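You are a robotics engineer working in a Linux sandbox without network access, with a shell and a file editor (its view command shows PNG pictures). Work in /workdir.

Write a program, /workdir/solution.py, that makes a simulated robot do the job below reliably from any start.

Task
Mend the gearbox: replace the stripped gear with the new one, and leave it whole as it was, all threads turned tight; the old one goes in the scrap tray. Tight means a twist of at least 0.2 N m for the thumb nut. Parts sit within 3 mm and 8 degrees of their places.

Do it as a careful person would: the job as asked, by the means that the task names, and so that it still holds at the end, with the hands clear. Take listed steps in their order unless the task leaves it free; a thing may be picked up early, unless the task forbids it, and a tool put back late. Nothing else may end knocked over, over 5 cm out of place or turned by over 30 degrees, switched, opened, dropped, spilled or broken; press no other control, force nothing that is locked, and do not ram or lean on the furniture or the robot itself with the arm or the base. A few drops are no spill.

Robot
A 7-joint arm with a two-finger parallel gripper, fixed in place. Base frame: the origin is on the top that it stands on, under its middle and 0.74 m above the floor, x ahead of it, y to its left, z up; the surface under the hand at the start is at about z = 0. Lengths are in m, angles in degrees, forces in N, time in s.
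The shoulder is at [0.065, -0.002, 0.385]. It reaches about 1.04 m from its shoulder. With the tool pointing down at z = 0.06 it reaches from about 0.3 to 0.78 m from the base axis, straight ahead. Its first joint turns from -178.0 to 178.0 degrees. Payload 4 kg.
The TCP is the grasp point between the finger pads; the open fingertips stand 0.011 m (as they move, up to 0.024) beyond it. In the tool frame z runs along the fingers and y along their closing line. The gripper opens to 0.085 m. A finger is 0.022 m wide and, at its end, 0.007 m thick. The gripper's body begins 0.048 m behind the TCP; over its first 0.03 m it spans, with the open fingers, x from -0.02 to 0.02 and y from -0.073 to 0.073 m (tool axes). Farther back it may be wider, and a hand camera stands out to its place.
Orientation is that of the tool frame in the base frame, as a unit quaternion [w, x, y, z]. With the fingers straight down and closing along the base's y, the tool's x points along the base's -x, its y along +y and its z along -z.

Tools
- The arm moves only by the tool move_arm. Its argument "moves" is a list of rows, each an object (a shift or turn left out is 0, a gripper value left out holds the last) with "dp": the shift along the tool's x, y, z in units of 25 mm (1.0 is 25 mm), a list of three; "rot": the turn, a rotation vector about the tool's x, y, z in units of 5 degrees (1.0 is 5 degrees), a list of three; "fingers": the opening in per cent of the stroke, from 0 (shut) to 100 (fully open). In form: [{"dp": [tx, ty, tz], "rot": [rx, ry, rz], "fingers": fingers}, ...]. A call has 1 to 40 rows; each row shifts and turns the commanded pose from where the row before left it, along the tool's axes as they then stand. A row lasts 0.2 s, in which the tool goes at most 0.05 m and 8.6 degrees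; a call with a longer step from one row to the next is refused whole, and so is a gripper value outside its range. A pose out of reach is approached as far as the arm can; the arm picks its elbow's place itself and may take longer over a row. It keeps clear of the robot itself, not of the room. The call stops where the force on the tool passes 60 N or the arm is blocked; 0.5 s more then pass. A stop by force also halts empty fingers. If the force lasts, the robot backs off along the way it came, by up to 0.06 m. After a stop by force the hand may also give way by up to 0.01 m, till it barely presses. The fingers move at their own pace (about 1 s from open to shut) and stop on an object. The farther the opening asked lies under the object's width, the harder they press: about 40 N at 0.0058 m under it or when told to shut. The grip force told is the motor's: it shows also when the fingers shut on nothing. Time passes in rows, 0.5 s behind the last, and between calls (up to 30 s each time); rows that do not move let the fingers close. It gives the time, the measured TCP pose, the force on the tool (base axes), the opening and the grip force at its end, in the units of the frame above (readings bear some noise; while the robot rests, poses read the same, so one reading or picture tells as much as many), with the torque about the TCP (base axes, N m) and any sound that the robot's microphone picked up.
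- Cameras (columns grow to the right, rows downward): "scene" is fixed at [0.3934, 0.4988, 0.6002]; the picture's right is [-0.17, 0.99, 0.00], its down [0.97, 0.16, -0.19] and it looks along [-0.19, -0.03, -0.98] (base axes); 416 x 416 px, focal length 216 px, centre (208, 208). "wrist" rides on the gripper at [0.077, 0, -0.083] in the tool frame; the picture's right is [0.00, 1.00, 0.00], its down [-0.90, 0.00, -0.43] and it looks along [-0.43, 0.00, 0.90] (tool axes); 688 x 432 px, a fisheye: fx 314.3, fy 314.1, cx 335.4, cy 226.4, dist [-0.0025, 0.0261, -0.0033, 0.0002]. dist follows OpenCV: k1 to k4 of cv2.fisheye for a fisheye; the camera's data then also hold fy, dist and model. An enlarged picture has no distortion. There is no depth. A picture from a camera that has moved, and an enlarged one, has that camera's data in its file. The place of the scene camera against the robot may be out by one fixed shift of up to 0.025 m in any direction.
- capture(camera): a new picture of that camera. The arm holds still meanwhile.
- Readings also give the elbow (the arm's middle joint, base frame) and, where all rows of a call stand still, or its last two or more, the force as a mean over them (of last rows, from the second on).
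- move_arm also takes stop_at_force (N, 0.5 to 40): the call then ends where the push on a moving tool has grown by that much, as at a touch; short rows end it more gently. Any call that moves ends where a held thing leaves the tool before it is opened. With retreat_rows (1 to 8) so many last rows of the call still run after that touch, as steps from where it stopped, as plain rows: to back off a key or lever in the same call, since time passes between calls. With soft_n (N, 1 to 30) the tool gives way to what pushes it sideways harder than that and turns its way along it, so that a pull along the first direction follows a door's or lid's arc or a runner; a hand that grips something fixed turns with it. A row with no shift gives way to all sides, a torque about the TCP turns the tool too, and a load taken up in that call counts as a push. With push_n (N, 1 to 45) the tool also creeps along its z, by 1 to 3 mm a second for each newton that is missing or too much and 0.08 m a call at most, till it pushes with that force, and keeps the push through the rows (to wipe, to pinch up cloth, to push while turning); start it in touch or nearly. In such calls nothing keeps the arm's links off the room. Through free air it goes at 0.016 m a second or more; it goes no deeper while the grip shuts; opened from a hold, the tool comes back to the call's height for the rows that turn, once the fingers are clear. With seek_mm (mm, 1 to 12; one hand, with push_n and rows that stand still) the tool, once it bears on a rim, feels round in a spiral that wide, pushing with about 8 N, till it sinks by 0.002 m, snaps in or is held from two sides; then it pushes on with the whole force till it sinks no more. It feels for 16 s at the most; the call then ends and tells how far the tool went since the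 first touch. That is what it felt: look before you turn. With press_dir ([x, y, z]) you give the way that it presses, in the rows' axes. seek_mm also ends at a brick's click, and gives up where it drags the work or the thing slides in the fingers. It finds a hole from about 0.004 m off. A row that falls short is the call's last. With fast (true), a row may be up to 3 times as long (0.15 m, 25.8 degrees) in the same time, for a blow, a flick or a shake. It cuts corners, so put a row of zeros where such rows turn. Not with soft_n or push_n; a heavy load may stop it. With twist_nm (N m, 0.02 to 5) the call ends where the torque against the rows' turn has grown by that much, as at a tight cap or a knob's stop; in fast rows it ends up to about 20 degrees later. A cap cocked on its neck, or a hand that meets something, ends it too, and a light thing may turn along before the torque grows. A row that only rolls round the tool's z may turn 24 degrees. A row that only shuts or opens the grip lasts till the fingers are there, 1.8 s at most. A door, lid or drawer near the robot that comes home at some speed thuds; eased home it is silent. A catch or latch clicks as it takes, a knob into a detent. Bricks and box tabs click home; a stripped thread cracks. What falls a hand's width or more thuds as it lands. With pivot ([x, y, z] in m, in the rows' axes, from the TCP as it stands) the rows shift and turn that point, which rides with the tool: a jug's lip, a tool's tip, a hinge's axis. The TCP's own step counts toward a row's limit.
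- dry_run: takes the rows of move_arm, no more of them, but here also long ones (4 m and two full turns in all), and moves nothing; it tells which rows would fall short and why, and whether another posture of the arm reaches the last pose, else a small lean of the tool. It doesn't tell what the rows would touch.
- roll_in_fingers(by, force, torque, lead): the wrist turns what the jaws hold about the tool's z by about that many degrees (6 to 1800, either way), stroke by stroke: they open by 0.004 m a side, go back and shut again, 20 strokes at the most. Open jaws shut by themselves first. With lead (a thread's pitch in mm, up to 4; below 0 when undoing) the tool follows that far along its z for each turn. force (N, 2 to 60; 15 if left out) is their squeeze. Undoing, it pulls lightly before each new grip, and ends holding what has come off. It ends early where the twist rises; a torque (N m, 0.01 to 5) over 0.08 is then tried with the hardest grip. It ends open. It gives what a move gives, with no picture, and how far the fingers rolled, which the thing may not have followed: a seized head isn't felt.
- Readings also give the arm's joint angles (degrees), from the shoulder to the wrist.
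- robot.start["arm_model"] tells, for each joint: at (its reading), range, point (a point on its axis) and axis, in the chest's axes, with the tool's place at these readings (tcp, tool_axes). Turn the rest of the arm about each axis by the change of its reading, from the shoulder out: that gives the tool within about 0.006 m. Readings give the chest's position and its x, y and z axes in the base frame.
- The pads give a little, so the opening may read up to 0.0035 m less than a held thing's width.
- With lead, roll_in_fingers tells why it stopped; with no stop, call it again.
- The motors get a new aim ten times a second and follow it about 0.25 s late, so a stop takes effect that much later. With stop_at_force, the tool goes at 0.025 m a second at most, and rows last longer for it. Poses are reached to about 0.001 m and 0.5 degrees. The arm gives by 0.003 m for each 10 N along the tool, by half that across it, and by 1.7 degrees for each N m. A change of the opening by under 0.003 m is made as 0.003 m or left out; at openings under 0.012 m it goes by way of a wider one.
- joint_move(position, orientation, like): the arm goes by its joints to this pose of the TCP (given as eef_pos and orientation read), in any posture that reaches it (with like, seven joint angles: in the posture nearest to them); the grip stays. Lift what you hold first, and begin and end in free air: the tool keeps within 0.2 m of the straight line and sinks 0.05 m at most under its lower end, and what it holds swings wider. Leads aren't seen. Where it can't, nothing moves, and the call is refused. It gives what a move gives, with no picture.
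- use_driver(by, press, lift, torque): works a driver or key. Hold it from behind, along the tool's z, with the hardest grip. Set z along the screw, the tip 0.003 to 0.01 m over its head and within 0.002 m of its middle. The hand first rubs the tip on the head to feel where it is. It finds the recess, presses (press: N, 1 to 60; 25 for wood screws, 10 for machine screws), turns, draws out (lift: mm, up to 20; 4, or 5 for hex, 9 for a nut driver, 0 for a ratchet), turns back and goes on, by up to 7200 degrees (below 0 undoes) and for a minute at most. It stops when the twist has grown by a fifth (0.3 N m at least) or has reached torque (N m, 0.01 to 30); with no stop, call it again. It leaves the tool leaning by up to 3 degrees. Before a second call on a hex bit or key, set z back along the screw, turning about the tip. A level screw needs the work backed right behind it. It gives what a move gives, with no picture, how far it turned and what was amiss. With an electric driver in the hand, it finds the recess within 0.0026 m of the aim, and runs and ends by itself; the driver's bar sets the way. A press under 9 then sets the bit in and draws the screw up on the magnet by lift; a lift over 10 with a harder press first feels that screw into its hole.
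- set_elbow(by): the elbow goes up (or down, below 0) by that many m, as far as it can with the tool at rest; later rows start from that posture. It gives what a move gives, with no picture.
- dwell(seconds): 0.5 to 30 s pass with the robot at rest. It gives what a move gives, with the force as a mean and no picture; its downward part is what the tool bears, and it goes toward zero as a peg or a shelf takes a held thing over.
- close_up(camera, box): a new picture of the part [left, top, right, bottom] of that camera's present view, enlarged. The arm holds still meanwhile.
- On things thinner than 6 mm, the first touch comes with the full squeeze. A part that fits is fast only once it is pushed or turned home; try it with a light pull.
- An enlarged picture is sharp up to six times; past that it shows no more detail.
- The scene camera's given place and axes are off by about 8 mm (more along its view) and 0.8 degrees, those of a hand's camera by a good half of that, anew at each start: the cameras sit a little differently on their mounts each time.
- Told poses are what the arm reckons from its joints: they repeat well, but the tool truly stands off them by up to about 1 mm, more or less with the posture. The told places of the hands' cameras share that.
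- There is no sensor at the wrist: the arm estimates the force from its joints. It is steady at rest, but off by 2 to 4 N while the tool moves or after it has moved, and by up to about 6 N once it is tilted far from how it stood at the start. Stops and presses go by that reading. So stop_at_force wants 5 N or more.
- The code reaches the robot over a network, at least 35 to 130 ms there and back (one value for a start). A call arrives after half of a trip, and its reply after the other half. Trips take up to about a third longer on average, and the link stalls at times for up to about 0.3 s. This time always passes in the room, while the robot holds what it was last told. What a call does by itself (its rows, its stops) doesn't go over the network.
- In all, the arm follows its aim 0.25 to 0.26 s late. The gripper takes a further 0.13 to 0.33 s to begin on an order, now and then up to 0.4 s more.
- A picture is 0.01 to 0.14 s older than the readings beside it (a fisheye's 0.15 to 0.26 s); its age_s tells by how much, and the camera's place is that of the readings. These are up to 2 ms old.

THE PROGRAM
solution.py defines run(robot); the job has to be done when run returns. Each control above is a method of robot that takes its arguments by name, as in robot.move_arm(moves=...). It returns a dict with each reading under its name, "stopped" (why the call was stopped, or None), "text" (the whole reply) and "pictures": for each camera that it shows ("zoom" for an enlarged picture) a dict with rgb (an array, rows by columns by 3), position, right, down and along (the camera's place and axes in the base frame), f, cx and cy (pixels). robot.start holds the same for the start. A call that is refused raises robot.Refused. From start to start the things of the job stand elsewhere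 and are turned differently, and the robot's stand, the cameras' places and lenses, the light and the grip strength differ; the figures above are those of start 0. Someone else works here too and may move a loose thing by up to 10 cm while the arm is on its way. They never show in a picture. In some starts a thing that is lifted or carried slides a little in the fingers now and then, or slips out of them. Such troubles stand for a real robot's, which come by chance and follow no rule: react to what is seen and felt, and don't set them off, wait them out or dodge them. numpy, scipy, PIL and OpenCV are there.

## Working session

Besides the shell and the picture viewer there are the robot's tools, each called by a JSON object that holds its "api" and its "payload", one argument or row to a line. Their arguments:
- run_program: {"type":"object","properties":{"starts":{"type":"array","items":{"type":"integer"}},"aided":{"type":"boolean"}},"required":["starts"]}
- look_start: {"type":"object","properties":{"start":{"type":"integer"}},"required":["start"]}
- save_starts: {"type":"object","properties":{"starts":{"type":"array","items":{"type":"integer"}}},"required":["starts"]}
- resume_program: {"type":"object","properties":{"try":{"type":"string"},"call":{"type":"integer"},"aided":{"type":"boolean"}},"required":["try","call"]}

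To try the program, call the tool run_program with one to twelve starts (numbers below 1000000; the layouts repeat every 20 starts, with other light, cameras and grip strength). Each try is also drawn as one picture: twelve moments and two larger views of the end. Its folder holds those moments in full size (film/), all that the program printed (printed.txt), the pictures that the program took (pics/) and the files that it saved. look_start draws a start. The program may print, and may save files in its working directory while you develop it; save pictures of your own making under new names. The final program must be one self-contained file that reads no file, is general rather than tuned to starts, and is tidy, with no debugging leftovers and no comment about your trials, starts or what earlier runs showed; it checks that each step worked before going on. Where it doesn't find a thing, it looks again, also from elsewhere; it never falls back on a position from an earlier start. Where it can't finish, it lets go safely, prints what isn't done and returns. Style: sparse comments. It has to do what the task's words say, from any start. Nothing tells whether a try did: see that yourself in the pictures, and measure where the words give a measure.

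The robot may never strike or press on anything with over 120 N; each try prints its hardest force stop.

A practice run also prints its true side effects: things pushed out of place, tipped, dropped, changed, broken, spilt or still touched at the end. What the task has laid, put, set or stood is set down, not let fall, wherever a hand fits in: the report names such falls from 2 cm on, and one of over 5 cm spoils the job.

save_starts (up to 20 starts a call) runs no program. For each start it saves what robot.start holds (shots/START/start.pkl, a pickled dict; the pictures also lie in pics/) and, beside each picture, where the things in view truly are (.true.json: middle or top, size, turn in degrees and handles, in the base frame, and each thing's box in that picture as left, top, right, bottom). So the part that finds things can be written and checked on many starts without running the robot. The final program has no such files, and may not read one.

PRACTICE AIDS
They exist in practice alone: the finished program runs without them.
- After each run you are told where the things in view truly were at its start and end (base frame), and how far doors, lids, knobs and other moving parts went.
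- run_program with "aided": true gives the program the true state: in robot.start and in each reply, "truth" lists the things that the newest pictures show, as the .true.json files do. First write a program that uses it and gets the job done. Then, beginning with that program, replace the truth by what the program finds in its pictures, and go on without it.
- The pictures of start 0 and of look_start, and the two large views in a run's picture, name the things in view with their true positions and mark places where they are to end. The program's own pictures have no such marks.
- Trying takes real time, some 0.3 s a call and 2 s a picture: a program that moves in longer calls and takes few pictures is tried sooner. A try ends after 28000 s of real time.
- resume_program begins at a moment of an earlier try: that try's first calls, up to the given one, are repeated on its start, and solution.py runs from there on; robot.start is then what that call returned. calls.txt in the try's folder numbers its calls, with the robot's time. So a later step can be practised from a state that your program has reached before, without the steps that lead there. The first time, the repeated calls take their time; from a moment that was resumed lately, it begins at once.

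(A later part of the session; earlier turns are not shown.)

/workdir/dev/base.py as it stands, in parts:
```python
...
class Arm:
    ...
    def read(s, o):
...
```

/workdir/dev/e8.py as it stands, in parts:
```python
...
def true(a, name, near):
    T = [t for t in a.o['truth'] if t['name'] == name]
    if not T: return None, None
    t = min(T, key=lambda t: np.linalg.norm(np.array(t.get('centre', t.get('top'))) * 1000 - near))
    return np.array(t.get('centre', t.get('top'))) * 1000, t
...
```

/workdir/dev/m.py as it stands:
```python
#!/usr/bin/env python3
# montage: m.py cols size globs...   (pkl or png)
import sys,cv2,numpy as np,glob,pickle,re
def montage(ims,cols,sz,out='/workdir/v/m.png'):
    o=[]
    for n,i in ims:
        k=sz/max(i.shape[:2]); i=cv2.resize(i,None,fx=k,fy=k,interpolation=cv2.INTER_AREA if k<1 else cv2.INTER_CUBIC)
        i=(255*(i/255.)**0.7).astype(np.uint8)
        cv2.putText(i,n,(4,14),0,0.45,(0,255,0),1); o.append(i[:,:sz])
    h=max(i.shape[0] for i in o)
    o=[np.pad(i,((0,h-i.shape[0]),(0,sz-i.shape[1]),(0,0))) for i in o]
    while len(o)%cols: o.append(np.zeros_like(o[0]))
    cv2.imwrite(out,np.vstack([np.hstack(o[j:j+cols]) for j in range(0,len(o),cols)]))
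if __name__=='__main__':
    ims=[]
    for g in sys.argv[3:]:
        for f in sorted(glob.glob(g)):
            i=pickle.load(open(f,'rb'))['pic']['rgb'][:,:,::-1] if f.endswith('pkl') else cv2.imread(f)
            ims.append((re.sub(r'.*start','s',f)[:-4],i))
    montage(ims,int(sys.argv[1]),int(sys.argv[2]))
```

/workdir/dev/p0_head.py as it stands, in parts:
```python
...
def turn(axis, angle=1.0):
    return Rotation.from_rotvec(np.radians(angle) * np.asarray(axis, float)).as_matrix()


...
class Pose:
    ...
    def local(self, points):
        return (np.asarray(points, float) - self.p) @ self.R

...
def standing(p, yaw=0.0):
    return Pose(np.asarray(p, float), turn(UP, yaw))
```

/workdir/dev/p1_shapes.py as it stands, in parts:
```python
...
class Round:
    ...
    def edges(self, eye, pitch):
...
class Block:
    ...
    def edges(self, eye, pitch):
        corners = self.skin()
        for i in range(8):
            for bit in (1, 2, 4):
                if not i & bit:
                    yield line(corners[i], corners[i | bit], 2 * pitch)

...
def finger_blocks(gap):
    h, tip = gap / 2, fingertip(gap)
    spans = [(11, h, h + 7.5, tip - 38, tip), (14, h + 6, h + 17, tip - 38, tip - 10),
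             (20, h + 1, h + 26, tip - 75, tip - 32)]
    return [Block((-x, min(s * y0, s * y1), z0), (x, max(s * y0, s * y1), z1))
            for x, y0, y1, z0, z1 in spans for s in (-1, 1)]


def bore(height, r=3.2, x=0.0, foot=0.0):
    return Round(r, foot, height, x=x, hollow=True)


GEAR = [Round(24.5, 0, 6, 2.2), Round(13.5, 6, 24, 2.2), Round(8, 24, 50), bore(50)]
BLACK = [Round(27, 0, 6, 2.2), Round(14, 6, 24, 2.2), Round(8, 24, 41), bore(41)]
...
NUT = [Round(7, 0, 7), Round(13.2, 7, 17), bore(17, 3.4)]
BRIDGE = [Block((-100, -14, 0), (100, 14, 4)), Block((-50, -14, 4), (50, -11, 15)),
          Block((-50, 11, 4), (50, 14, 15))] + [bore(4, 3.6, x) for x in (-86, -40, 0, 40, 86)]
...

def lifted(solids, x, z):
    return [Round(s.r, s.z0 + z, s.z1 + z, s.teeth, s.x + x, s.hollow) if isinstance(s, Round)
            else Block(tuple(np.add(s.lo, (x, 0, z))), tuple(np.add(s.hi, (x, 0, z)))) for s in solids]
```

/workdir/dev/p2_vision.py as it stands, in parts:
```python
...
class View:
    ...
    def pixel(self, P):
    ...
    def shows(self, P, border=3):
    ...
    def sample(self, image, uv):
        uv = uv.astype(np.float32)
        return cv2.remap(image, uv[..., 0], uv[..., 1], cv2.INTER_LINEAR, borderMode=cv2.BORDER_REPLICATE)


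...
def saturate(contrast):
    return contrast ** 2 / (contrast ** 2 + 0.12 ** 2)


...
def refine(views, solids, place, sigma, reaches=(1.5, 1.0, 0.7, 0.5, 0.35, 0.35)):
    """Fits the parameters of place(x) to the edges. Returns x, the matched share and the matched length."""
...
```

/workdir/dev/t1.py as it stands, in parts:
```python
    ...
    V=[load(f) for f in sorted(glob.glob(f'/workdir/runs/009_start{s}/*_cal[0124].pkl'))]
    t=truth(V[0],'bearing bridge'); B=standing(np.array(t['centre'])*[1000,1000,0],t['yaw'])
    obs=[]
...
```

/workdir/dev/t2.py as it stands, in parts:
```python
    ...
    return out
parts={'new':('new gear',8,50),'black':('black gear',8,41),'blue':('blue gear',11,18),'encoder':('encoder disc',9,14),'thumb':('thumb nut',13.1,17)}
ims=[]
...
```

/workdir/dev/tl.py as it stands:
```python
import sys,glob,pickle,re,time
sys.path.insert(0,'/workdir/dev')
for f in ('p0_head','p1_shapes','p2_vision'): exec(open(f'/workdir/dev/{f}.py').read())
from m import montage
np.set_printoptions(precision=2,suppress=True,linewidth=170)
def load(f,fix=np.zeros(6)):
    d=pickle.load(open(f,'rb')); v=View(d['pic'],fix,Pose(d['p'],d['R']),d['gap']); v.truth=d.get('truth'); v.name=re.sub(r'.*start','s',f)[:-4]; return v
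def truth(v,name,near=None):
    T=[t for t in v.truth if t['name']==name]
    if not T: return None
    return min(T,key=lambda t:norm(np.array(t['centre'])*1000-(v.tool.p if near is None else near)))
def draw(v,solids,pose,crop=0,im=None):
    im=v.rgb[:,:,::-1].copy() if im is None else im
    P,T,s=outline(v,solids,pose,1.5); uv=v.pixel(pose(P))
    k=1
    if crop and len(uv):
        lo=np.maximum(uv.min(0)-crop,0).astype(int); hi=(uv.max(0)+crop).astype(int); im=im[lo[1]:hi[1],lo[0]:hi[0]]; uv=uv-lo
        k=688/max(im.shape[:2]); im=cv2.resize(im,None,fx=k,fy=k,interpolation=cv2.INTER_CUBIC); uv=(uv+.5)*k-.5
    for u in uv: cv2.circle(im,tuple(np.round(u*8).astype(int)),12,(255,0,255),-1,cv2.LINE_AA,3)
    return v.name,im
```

View /workdir/v/m.png

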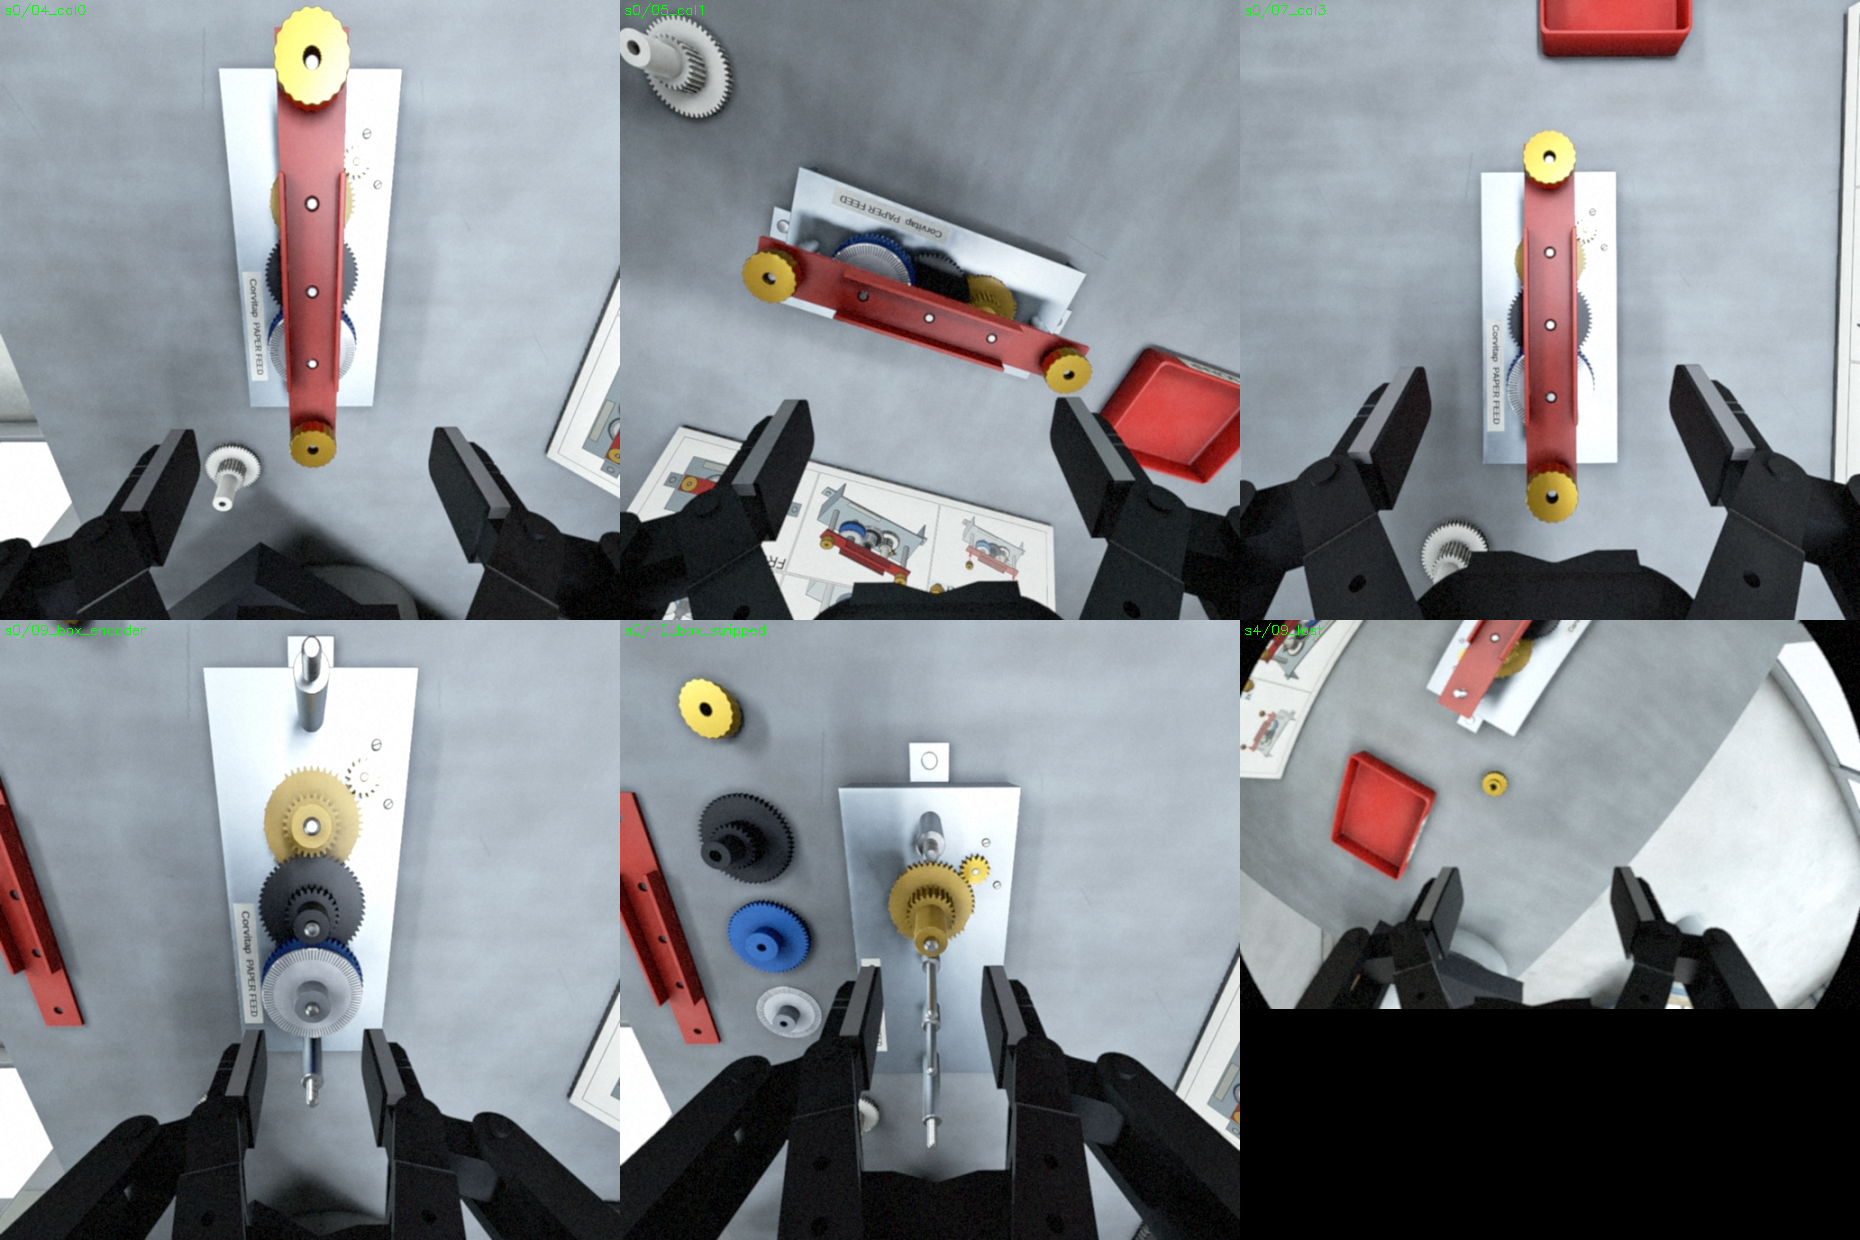

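```bash
cd /workdir/dev; python3 - <<'EOF'
import re
s=open('p1_shapes.py').read()
a=s.index('GEAR = ['); b=s.index('BRIDGE = [')
s=s[:a]+'''GEAR = [Round(26, 0, 7, 2), Round(13.5, 7, 23, 2), Round(8, 23, 50), bore(50)]
BLACK = [Round(28.5, 0, 7, 2), Round(13.5, 7, 23, 2), Round(8, 23, 41), bore(41)]
BLUE = [Round(28.5, 0, 7, 2), Round(11, 7, 18), bore(18)]
DISC = [Round(26, 0, 2), Round(9, 2, 14), bore(14), Round(20.2, 2, 2, hollow=True)]
NUT = [Round(8, 0, 8), Round(13.15, 8, 17), bore(17)]
'''+s[b:]
s=s.replace('def bore(height, r=3.2,','def bore(height, r=3.27,')
open('p1_shapes.py','w').write(s)
EOF
python3 t1.py; cat > t3.py <<'EOF'
from tl import *
from scipy.ndimage import maximum_filter
FIX=pickle.load(open('fix.pkl','rb'))
V=[]
for s in FIX:
    for f in glob.glob(f'/workdir/runs/009_start{s}/*_cal?.pkl'):
        v=load(f,FIX[s][0]); v.box=Pose(*FIX[s][1:]); v.g=cv2.GaussianBlur(v.log,(0,0),.7); V.append(v)
def acc(axis,ts,us,zs):
    A=0;N=0
    for v in V:
        out=np.zeros((len(zs),len(us))); n=out.copy()
        for i,z in enumerate(zs):
            U,T=np.meshgrid(us,ts,indexing='ij')
            P=np.stack([U,T,z+0*U] if axis==0 else [T,U,z+0*U],-1)
            W=v.box(P); s=v.sample(v.g,v.pixel(W)); ok=v.shows(W[len(us)//2])
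            d=np.gradient(s,axis=0)/(us[1]-us[0])*0.5
            out[i]=(saturate(norm(d,axis=2))*ok).sum(1); n[i]=ok.sum()
        A=A+out;N=N+n
    A=A/N
    m=(A==maximum_filter(A,(9,9)))&(A>0.25)
    print(axis,[(float(round(us[j],1)),float(round(zs[i],1)),float(round(A[i,j],2))) for i,j in zip(*np.where(m))])
    im=cv2.applyColorMap((A/A.max()*255).astype(np.uint8)[::-1],cv2.COLORMAP_JET); return cv2.resize(im,None,fx=3,fy=3)
ims=[]
ims.append(('ribs y',acc(1,np.linspace(-45,45,30),np.arange(-17,17,.15),np.arange(82,104,.25))))
ims.append(('flat y',acc(1,np.r_[-70:-54:2,54:70:2],np.arange(-17,17,.15),np.arange(80,95,.25))))
ims.append(('plate y+',acc(1,np.linspace(-90,90,30),np.arange(40,56,.15),np.arange(22,40,.25))))
ims.append(('plate y-',acc(1,np.linspace(-90,90,30),np.arange(-56,-40,.15),np.arange(22,40,.25))))
ims.append(('plate x+',acc(0,np.r_[-44:-20:2,20:44:2],np.arange(96,112,.15),np.arange(22,40,.25))))
ims.append(('plate x-',acc(0,np.r_[-44:-20:2,20:44:2],np.arange(-112,-96,.15),np.arange(22,40,.25))))
montage(ims,3,500)
EOF
python3 t3.py
```

```text
0 8 2.2 [-1.13 -1.96 -7.02 -0.12  0.35  0.12  0.68 -0.61  0.19] [-1.32 -1.18 -7.31  0.    0.4   0.23  0.58 -0.64  0.18] 0.28 0.5
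4 8 2.7 [ 4.08 -1.29 -5.63 -0.28 -0.33  0.72 -1.05  0.63 -0.4 ] [ 3.3  -0.56 -6.   -0.14 -0.11  0.72 -0.92  0.39 -0.27] 0.25 0.5
6 7 1.2 [ 0.2   2.87  1.33 -0.64 -0.03  0.37 -0.88  0.09 -0.37] [ 0.15  2.97  0.91 -0.52 -0.06  0.44 -0.77 -0.01 -0.48] 0.3 0.5
7 7 2.0 [ 2.14  2.64  0.08 -0.03  0.18  0.02 -0.04  0.25 -0.04] [ 1.34  3.35 -0.74  0.19  0.43 -0.11  0.07  0.12  0.17] 0.3 0.5
9 8 0.8 [-1.2   3.39 -6.35 -0.63 -0.07  0.22  0.21 -0.11 -0.19] [-1.47  4.06 -7.16 -0.45  0.    0.23  0.18 -0.2  -0.25] 0.34 0.5
10 7 0.5 [-0.81  4.96  4.65  0.3  -0.31 -0.41  0.06 -0.26  0.16] [-0.93  4.83  4.56  0.37 -0.26 -0.37  0.07 -0.38  0.12] 0.28 0.5
12 7 0.8 [-2.12  1.86  1.06 -0.27  0.31  0.49  0.02 -0.56  0.33] [-1.78  2.2   0.7  -0.09  0.22  0.7   0.05 -0.58  0.12] 0.32 0.5
13 8 1.3 [ 0.28 -2.14 -8.35  0.49 -0.2   0.33 -0.25  0.03 -0.37] [-0.15 -2.07 -8.38  0.41 -0.12  0.63 -0.34 -0.04 -0.56] 0.31 0.5
15 8 0.8 [-6.57 -4.4   3.   -0.08  0.01  0.18 -0.16 -0.7   0.3 ] [-6.2  -4.47  2.88 -0.11 -0.04  0.42 -0.13 -0.66  0.06] 0.24 0.5
16 8 2.1 [-2.37  4.98 -9.03 -0.28 -0.06 -0.4   0.54  0.16  0.24] [-3.81  4.62 -8.65 -0.38  0.35  0.22  0.57  0.14 -0.21] 0.34 0.5
1 [(-15.2, 82.0, 0.59), (15.4, 82.0, 0.67), (13.0, 82.2, 0.71), (-12.8, 82.5, 0.68), (-5.9, 83.2, 0.3), (-13.1, 84.8, 0.67), (12.7, 87.0, 0.66), (-3.4, 89.8, 0.35), (-15.2, 91.0, 0.77), (15.2, 91.0, 0.74), (11.2, 91.2, 0.66), (-9.7, 93.8, 0.36), (-16.6, 94.0, 0.6), (9.7, 94.0, 0.63), (16.9, 94.0, 0.5), (-1.6, 95.8, 0.26), (12.4, 97.0, 0.76), (-11.8, 100.0, 0.88), (11.6, 100.0, 0.83), (-13.7, 100.2, 0.78), (13.9, 100.2, 0.86), (-3.2, 102.2, 0.28), (-13.4, 103.8, 0.73), (9.5, 103.8, 0.55), (11.6, 103.8, 0.67)]
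1 [(-14.3, 87.5, 0.81), (14.3, 87.5, 0.84), (14.0, 89.2, 0.85), (-17.0, 94.8, 0.42), (16.9, 94.8, 0.28)]
1 [(49.4, 25.5, 0.65), (47.8, 34.0, 0.84)]
1 [(-46.9, 23.8, 0.38), (-49.6, 24.5, 0.61), (-47.8, 33.5, 0.8), (-40.1, 36.5, 0.26)]
0 [(106.4, 24.2, 0.33), (108.2, 26.0, 0.32), (103.5, 33.8, 0.6)]
0 [(-106.4, 24.0, 0.32), (-107.0, 28.0, 0.34), (-103.4, 33.8, 0.61)]
```

View /workdir/v/m.png

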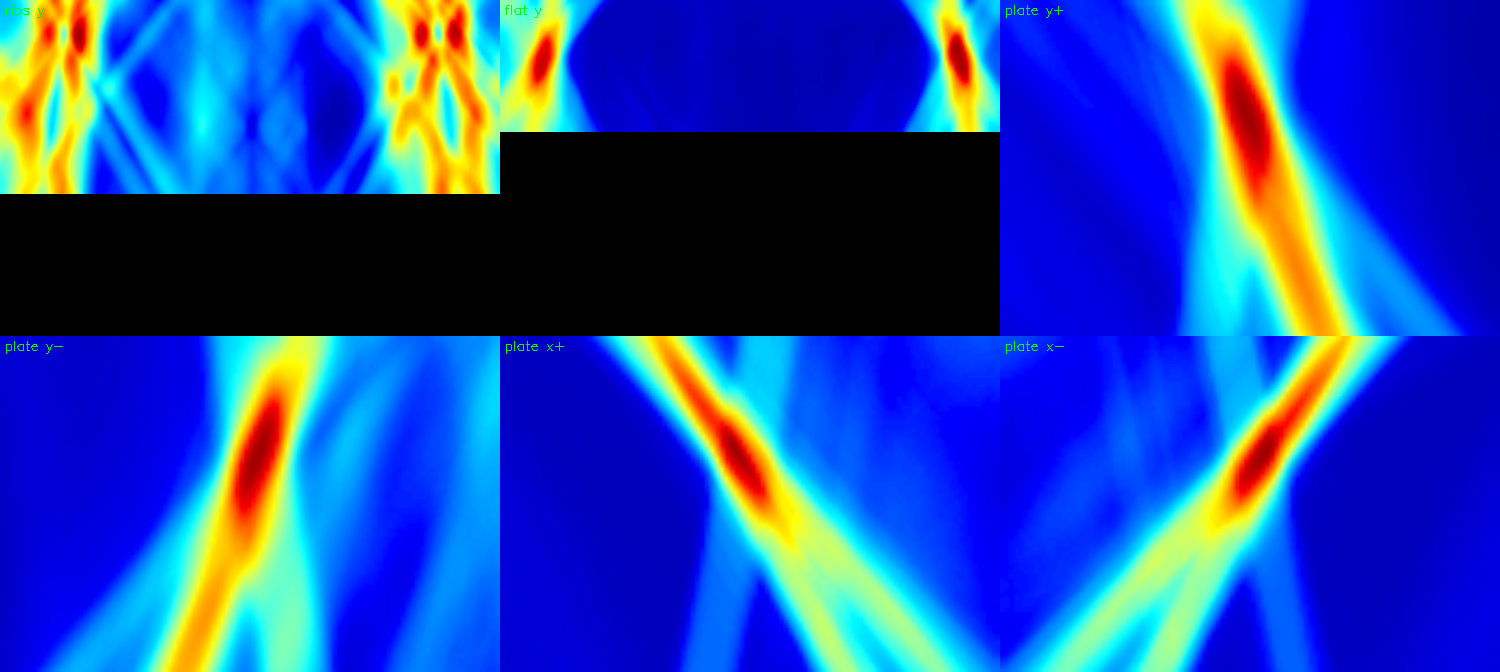

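```bash
cd /workdir/dev; python3 - <<'EOF'
s=open('p1_shapes.py').read()
a=s.index('BRIDGE = ['); b=s.index('def lifted')
s=s[:a]+'''BRIDGE = [Block((-100, -14, 0), (100, 14, 4)), Block((-50, -14, 4), (50, -11.8, 15)),
          Block((-50, 11.8, 4), (50, 14, 15))] + [bore(4, 3.4, x) for x in (-86, -40, 0, 40, 86)]
PLATE = Block((-104, -48, 30), (104, 48, 33))


'''+s[b:]
open('p1_shapes.py','w').write(s)
EOF
cat > t4.py <<'EOF'
from tl import *
FIX=pickle.load(open('fix.pkl','rb'))
parts={'new':('new gear',GEAR,50),'black':('black gear',BLACK,41),'blue':('blue gear',BLUE,18),'encoder':('encoder disc',DISC,14),'thumb':('thumb nut',NUT,17),'bearing':('bearing bridge',BRIDGE,15)}
ims=[]
for tag,(name,S,h) in parts.items():
    for s in FIX:
        for f in sorted(glob.glob(f'/workdir/runs/009_start{s}/*_{tag}_hand.pkl')):
            v=load(f,FIX[s][0]); t=truth(v,name)
            c=np.array(t['centre'])*1000-[0,0,h/2]
            l=v.tool.local(c); n=Pose(np.array([0,0,l[2]]),np.diag([1.,-1,-1]))
            place=lambda x: v.tool@Pose(n.p+x[:3],turn([x[3],x[4],x[5]])@n.R)
            x,q,L=refine([v],S,place,[3,1,3,1,3,0.5],(2.5,2,1.5,1,.7,.5,.35,.35))
            print(tag,s,l,x,round(q,2),round(L))
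            if s==12 and len(ims)<6 and not(tag=='thumb' and len(ims)==5):
                nm,im=draw(v,S,place(x))
                for b in finger_blocks(v.gap):
                    for P,T,_ in b.edges(None,.7):
                        for u in v.pixel(v.tool(P)): cv2.circle(im,tuple(np.round(u).astype(int)),1,(0,255,0),-1)
                ims.append((nm,im))
montage(ims,3,620)
EOF
python3 t4.py; cat ../runs/009_start0/printed.txt | head; tail -3 ../runs/009_start0/calls.txt; grep -h STUCK ../runs/009*/log.txt
```

```text
new 0 [-0.86  0.06 58.2 ] [-1.53  0.92 -0.39 -0.06 -0.64 -0.  ] 0.4 78
new 6 [-0.08  0.4  57.9 ] [-1.05 -0.05  0.15 -0.12 -0.45 -0.  ] 0.52 134
new 7 [ 0.31  0.68 59.  ] [-0.14  0.3  -0.12 -0.6  -0.25 -0.  ] 0.49 125
new 9 [ 0.03  0.4  58.6 ] [ 0.6  -0.51  0.04 -0.32  0.21  0.  ] 0.48 122
new 10 [ 0.6   0.28 58.8 ] [ 0.07  0.41  0.14 -0.04 -0.13  0.  ] 0.45 108
new 12 [ 0.13  0.83 59.1 ] [ 0.72  0.04 -0.29 -0.41 -0.21 -0.  ] 0.51 136
new 13 [ 0.86  0.1  58.9 ] [ 0.48 -0.25 -0.52 -0.06  0.24  0.  ] 0.5 134
black 0 [-0.26 -0.17 52.1 ] [-0.6   0.67 -0.49  0.08 -1.46 -0.  ] 0.34 43
black 6 [-0.34  0.16 61.  ] [-0.84  0.25  0.12 -0.92  0.47  0.  ] 0.41 88
black 7 [ 1.27 -0.13 51.2 ] [ 0.63  0.07  0.33  0.11 -0.94  0.  ] 0.46 99
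black 9 [ 0.03 -0.72 51.9 ] [ 0.71 -0.59  0.02 -0.03 -0.43 -0.  ] 0.45 101
black 10 [ 0.5 -0.  51.6] [ 0.46  0.83  0.51 -0.15  0.06 -0.  ] 0.36 55
black 12 [-0.32  0.23 52.1 ] [ 0.37 -0.23  0.68 -0.26 -0.36 -0.  ] 0.41 78
black 13 [-0.75  0.1  52.5 ] [-1.41 -0.29  0.   -0.91 -0.15 -0.  ] 0.4 72
blue 0 [-0.11 -0.47 33.5 ] [-1.19  0.79  0.04  0.17 -0.82  0.  ] 0.55 124
blue 6 [-0.16 -0.   33.8 ] [-1.17 -0.57  0.04 -0.36 -0.6  -0.  ] 0.57 128
blue 7 [-35.8   98.42 133.78] [ 0.47 -0.54 -0.23 -0.16 -0.59 -0.  ] 0.06 -65
blue 9 [-0.34 -0.55 33.2 ] [ 0.18 -0.65  0.23 -0.06 -0.37 -0.  ] 0.54 117
blue 10 [-1.04  0.27 34.  ] [-1.07  0.59 -0.14 -0.14 -0.51 -0.  ] 0.53 114
blue 12 [-0.1  0.5 33.5] [-0.1  -0.35  0.7  -0.01 -0.55 -0.  ] 0.53 117
blue 13 [-0.36 -0.4  33.4 ] [-1.23 -0.46  0.63 -0.38 -0.48 -0.  ] 0.59 141
encoder 0 [ 0.62  0.45 28.6 ] [ 0.44  0.88  0.44  0.16  1.2  -0.  ] 0.55 120
encoder 6 [-16.48 -85.4  129.87] [ 0.24  0.61  0.53 -0.09  0.46  0.  ] 0.08 -48
encoder 9 [-0.18 -0.1  29.4 ] [ 0.51 -0.48 -0.23 -0.46  0.26  0.  ] 0.64 158
encoder 10 [ 0.42  0.26 29.4 ] [ 0.32  0.44 -0.65  0.48  0.98 -0.  ] 0.52 108
encoder 12 [ 0.02  0.3  29.3 ] [ 1.15 -0.39  0.27  0.01  0.3  -0.  ] 0.63 158
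encoder 13 [-0.93 -0.05 27.9 ] [-1.18 -0.66  0.88  0.08  1.12 -0.  ] 0.62 144
thumb 0 [-2.01  0.11 27.5 ] [-0.61 -0.61 -0.65 -0.34  1.12  0.  ] 0.55 45
thumb 0 [-2.25 -0.05 28.2 ] [-1.62 -0.36 -0.18  0.07  0.44 -0.  ] 0.53 42
thumb 9 [ 0.41  0.48 26.9 ] [ 0.52  1.01  0.48  0.32  0.64 -0.  ] 0.51 35
thumb 9 [-0.8   0.05 27.9 ] [ 0.01  0.41  0.06  0.32  0.72 -0.  ] 0.53 39
thumb 10 [-0.48  0.41 27.4 ] [-1.42 -0.19  0.04 -0.01  0.83  0.  ] 0.51 38
thumb 10 [ 0.07  0.24 27.5 ] [-0.93 -0.17 -0.34  0.07  0.73 -0.  ] 0.51 38
thumb 12 [ 0.09  0.36 27.  ] [-0.19  0.48  0.12  0.13  0.23 -0.  ] 0.52 38
thumb 12 [-0.92  0.35 27.5 ] [-1.1   0.59 -0.15  0.28  0.63 -0.  ] 0.55 42
bearing 0 [ 0.94 -0.16 27.2 ] [ 0.11  0.87  0.37 -0.31  0.6  -0.23] 0.57 108
bearing 9 [-0.12 -0.1  26.9 ] [ 0.94 -0.54  0.31  0.18  0.32 -0.16] 0.62 135
bearing 10 [-1.   0.1 27.4] [-0.09  0.55  1.71 -0.24  1.72 -0.  ] 0.6 121
bearing 12 [ 0.17  0.4  26.2 ] [ 1.36 -0.45  1.53  0.06  0.99 -0.11] 0.63 127
bearing 13 [ 0.71 -0.   26.8 ] [ 0.34 -0.63  1.43 -0.59  1.43  0.58] 0.61 121
256 667.2 s move_arm
257 669.2 s move_arm
258 669.2 s close_up
STUCK bearing bridge 100.9
STUCK encoder disc 87.60000000000002
STUCK new gear 88.6
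STUCK new gear 88.6
STUCK black gear 88.29999999999998
STUCK new gear 86.70000000000002
```

View /workdir/v/m.png

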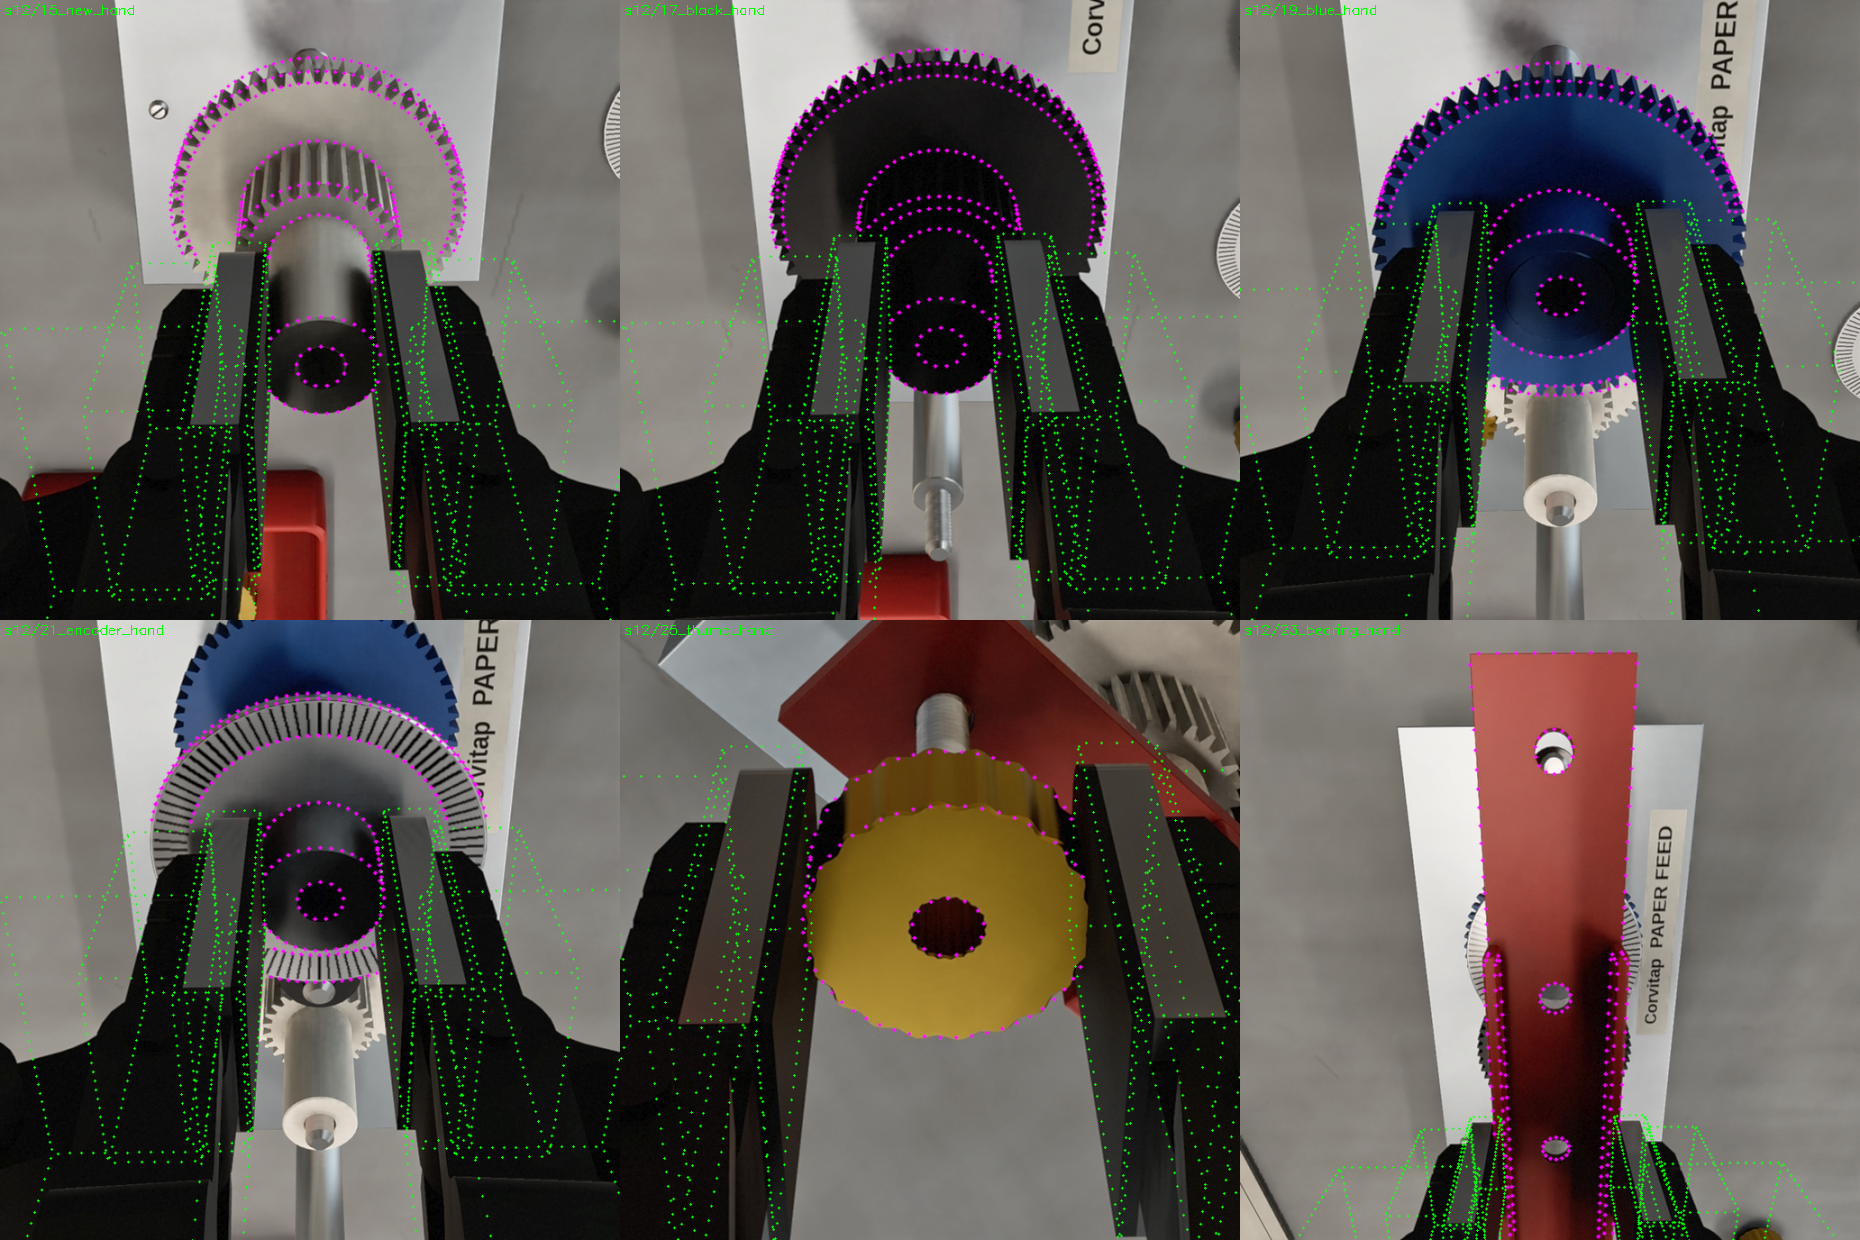

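```bash
cd /workdir/dev
python3 - <<'EOF'
from tl import *
ims=[]
for s in range(20):
    d=pickle.load(open(f'/workdir/shots/{s}/start.pkl','rb'))
    ims.append((f's{s}',d['pictures']['scene']['rgb'][:,:,::-1]))
    import json
    T=json.load(open(glob.glob(f'/workdir/shots/{s}/pics/*scene.true.json')[0]))
    T=T if isinstance(T,list) else T['things']
    g=lambda n:[t for t in T if t['name']==n]
    b=g('bearing bridge')[0]; B=standing(np.array(b['centre'])*[1000,1000,0],b['yaw'])
    print(s,B.p[:2],b['yaw'],'base',B.local([60,0,0])[:2],'hand',B.local(np.array(d['eef_pos'])*1000),[(t['name'][:7],B.local(np.array(t.get('centre',t.get('top')))*1000)[:2].round().tolist()) for t in T if t['name'].split()[0] not in('bearing','thumb','blue','black','stripped','encoder')])
montage(ims,5,380)
EOF
```

```text
0 [301. 335.] -135.0 base [407.29  66.47] hand [ -25.17 -131.24  288.4 ] [('new gea', [189.0, -76.0]), ('scrap', [-271.0, 50.0]), ('scrap t', [-271.0, 50.0])]
1 [450. -76.] 180.0 base [390. -76.] hand [  34.6 -265.3  315.5] [('new gea', [98.0, 74.0]), ('scrap', [-270.0, 50.0])]
2 [372. 264.] -135.0 base [407.29 -33.94] hand [  25.88 -286.52  345.2 ] [('new gea', [59.0, 104.0]), ('scrap', [-270.0, 49.0])]
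3 [ 126. -500.] -90.0 base [-500.  -66.] hand [-192.9  241.7  292.4] [('new gea', [245.0, 166.0]), ('scrap', [-270.0, 50.0]), ('leaflet', [-84.0, 277.0]), ('scrap t', [-270.0, 50.0])]
4 [ 126. -500.] -90.0 base [-500.  -66.] hand [ -59.4 -238.9  292.1] [('new gea', [299.0, 92.0]), ('scrap', [-270.0, 50.0])]
5 [ 126. -500.] -90.0 base [-500.  -66.] hand [ -41.7 -165.   363.1] [('new gea', [181.0, -2.0]), ('scrap', [-270.0, 50.0])]
6 [450. -76.] 180.0 base [390. -76.] hand [132.5 256.1 374.8] [('new gea', [2.0, 89.0]), ('scrap', [-270.0, 50.0]), ('leaflet', [81.0, 312.0])]
7 [ 126. -500.] -90.0 base [-500.  -66.] hand [-102.4 -356.5  358.7] [('new gea', [132.0, -78.0]), ('scrap', [-6.0, 97.0])]
8 [ 126. -500.] -90.0 base [-500.  -66.] hand [-133.7  151.8  363.5] [('new gea', [293.0, -17.0]), ('scrap', [-270.0, 50.0]), ('leaflet', [-40.0, 272.0]), ('scrap t', [-270.0, 50.0])]
9 [ 126. -500.] -90.0 base [-500.  -66.] hand [-108.7 -325.3  312.1] [('new gea', [216.0, -55.0]), ('scrap', [-270.0, 50.0])]
10 [450. -76.] 180.0 base [390. -76.] hand [ -85.6 -212.7  341. ] [('new gea', [60.0, 104.0]), ('scrap', [-270.0, 50.0])]
11 [450. -76.] 180.0 base [390. -76.] hand [ -32.5 -326.4  314.9] [('new gea', [-45.0, 99.0]), ('scrap', [-270.0, 50.0])]
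12 [  26. -500.] -90.0 base [-500.   34.] hand [-113.3 -275.   326.3] [('new gea', [304.0, 23.0]), ('scrap', [-270.0, 50.0])]
13 [372. 264.] -135.0 base [407.29 -33.94] hand [ 89.87 331.28 294.3 ] [('new gea', [-48.0, -136.0]), ('scrap', [-270.0, 49.0]), ('leaflet', [-2.0, 265.0]), ('noteboo', [429.0, 325.0])]
14 [ 126. -500.] -90.0 base [-500.  -66.] hand [ -40.9 -146.7  320.9] [('new gea', [-12.0, 87.0]), ('scrap', [-270.0, 50.0]), ('scrap t', [-270.0, 50.0])]
15 [301. 335.] -135.0 base [407.29  66.47] hand [ 98.22 336.94 350.4 ] [('new gea', [162.0, 59.0]), ('scrap', [-271.0, 50.0]), ('leaflet', [-66.0, 223.0])]
16 [ 126. -500.] -90.0 base [-500.  -66.] hand [-69.3  87.7 344. ] [('new gea', [45.0, -87.0]), ('scrap', [-270.0, 50.0]), ('leaflet', [-115.0, 290.0]), ('scrap t', [-270.0, 50.0])]
17 [ 126. -500.] -90.0 base [-500.  -66.] hand [-61.   10.3 362.1] [('new gea', [250.0, -12.0]), ('scrap', [-270.0, 50.0]), ('leaflet', [22.0, 265.0]), ('scrap t', [-270.0, 50.0])]
18 [450. -76.] 180.0 base [390. -76.] hand [168.2 255.9 344.9] [('new gea', [105.0, 107.0]), ('scrap', [-270.0, 50.0]), ('leaflet', [87.0, 318.0]), ('noteboo', [430.0, 325.0])]
19 [ 126. -500.] -90.0 base [-500.  -66.] hand [-78.6  70.8 390. ] [('new gea', [297.0, -66.0]), ('scrap', [-270.0, 50.0]), ('leaflet', [-19.0, 296.0]), ('scrap t', [-270.0, 50.0])]
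```

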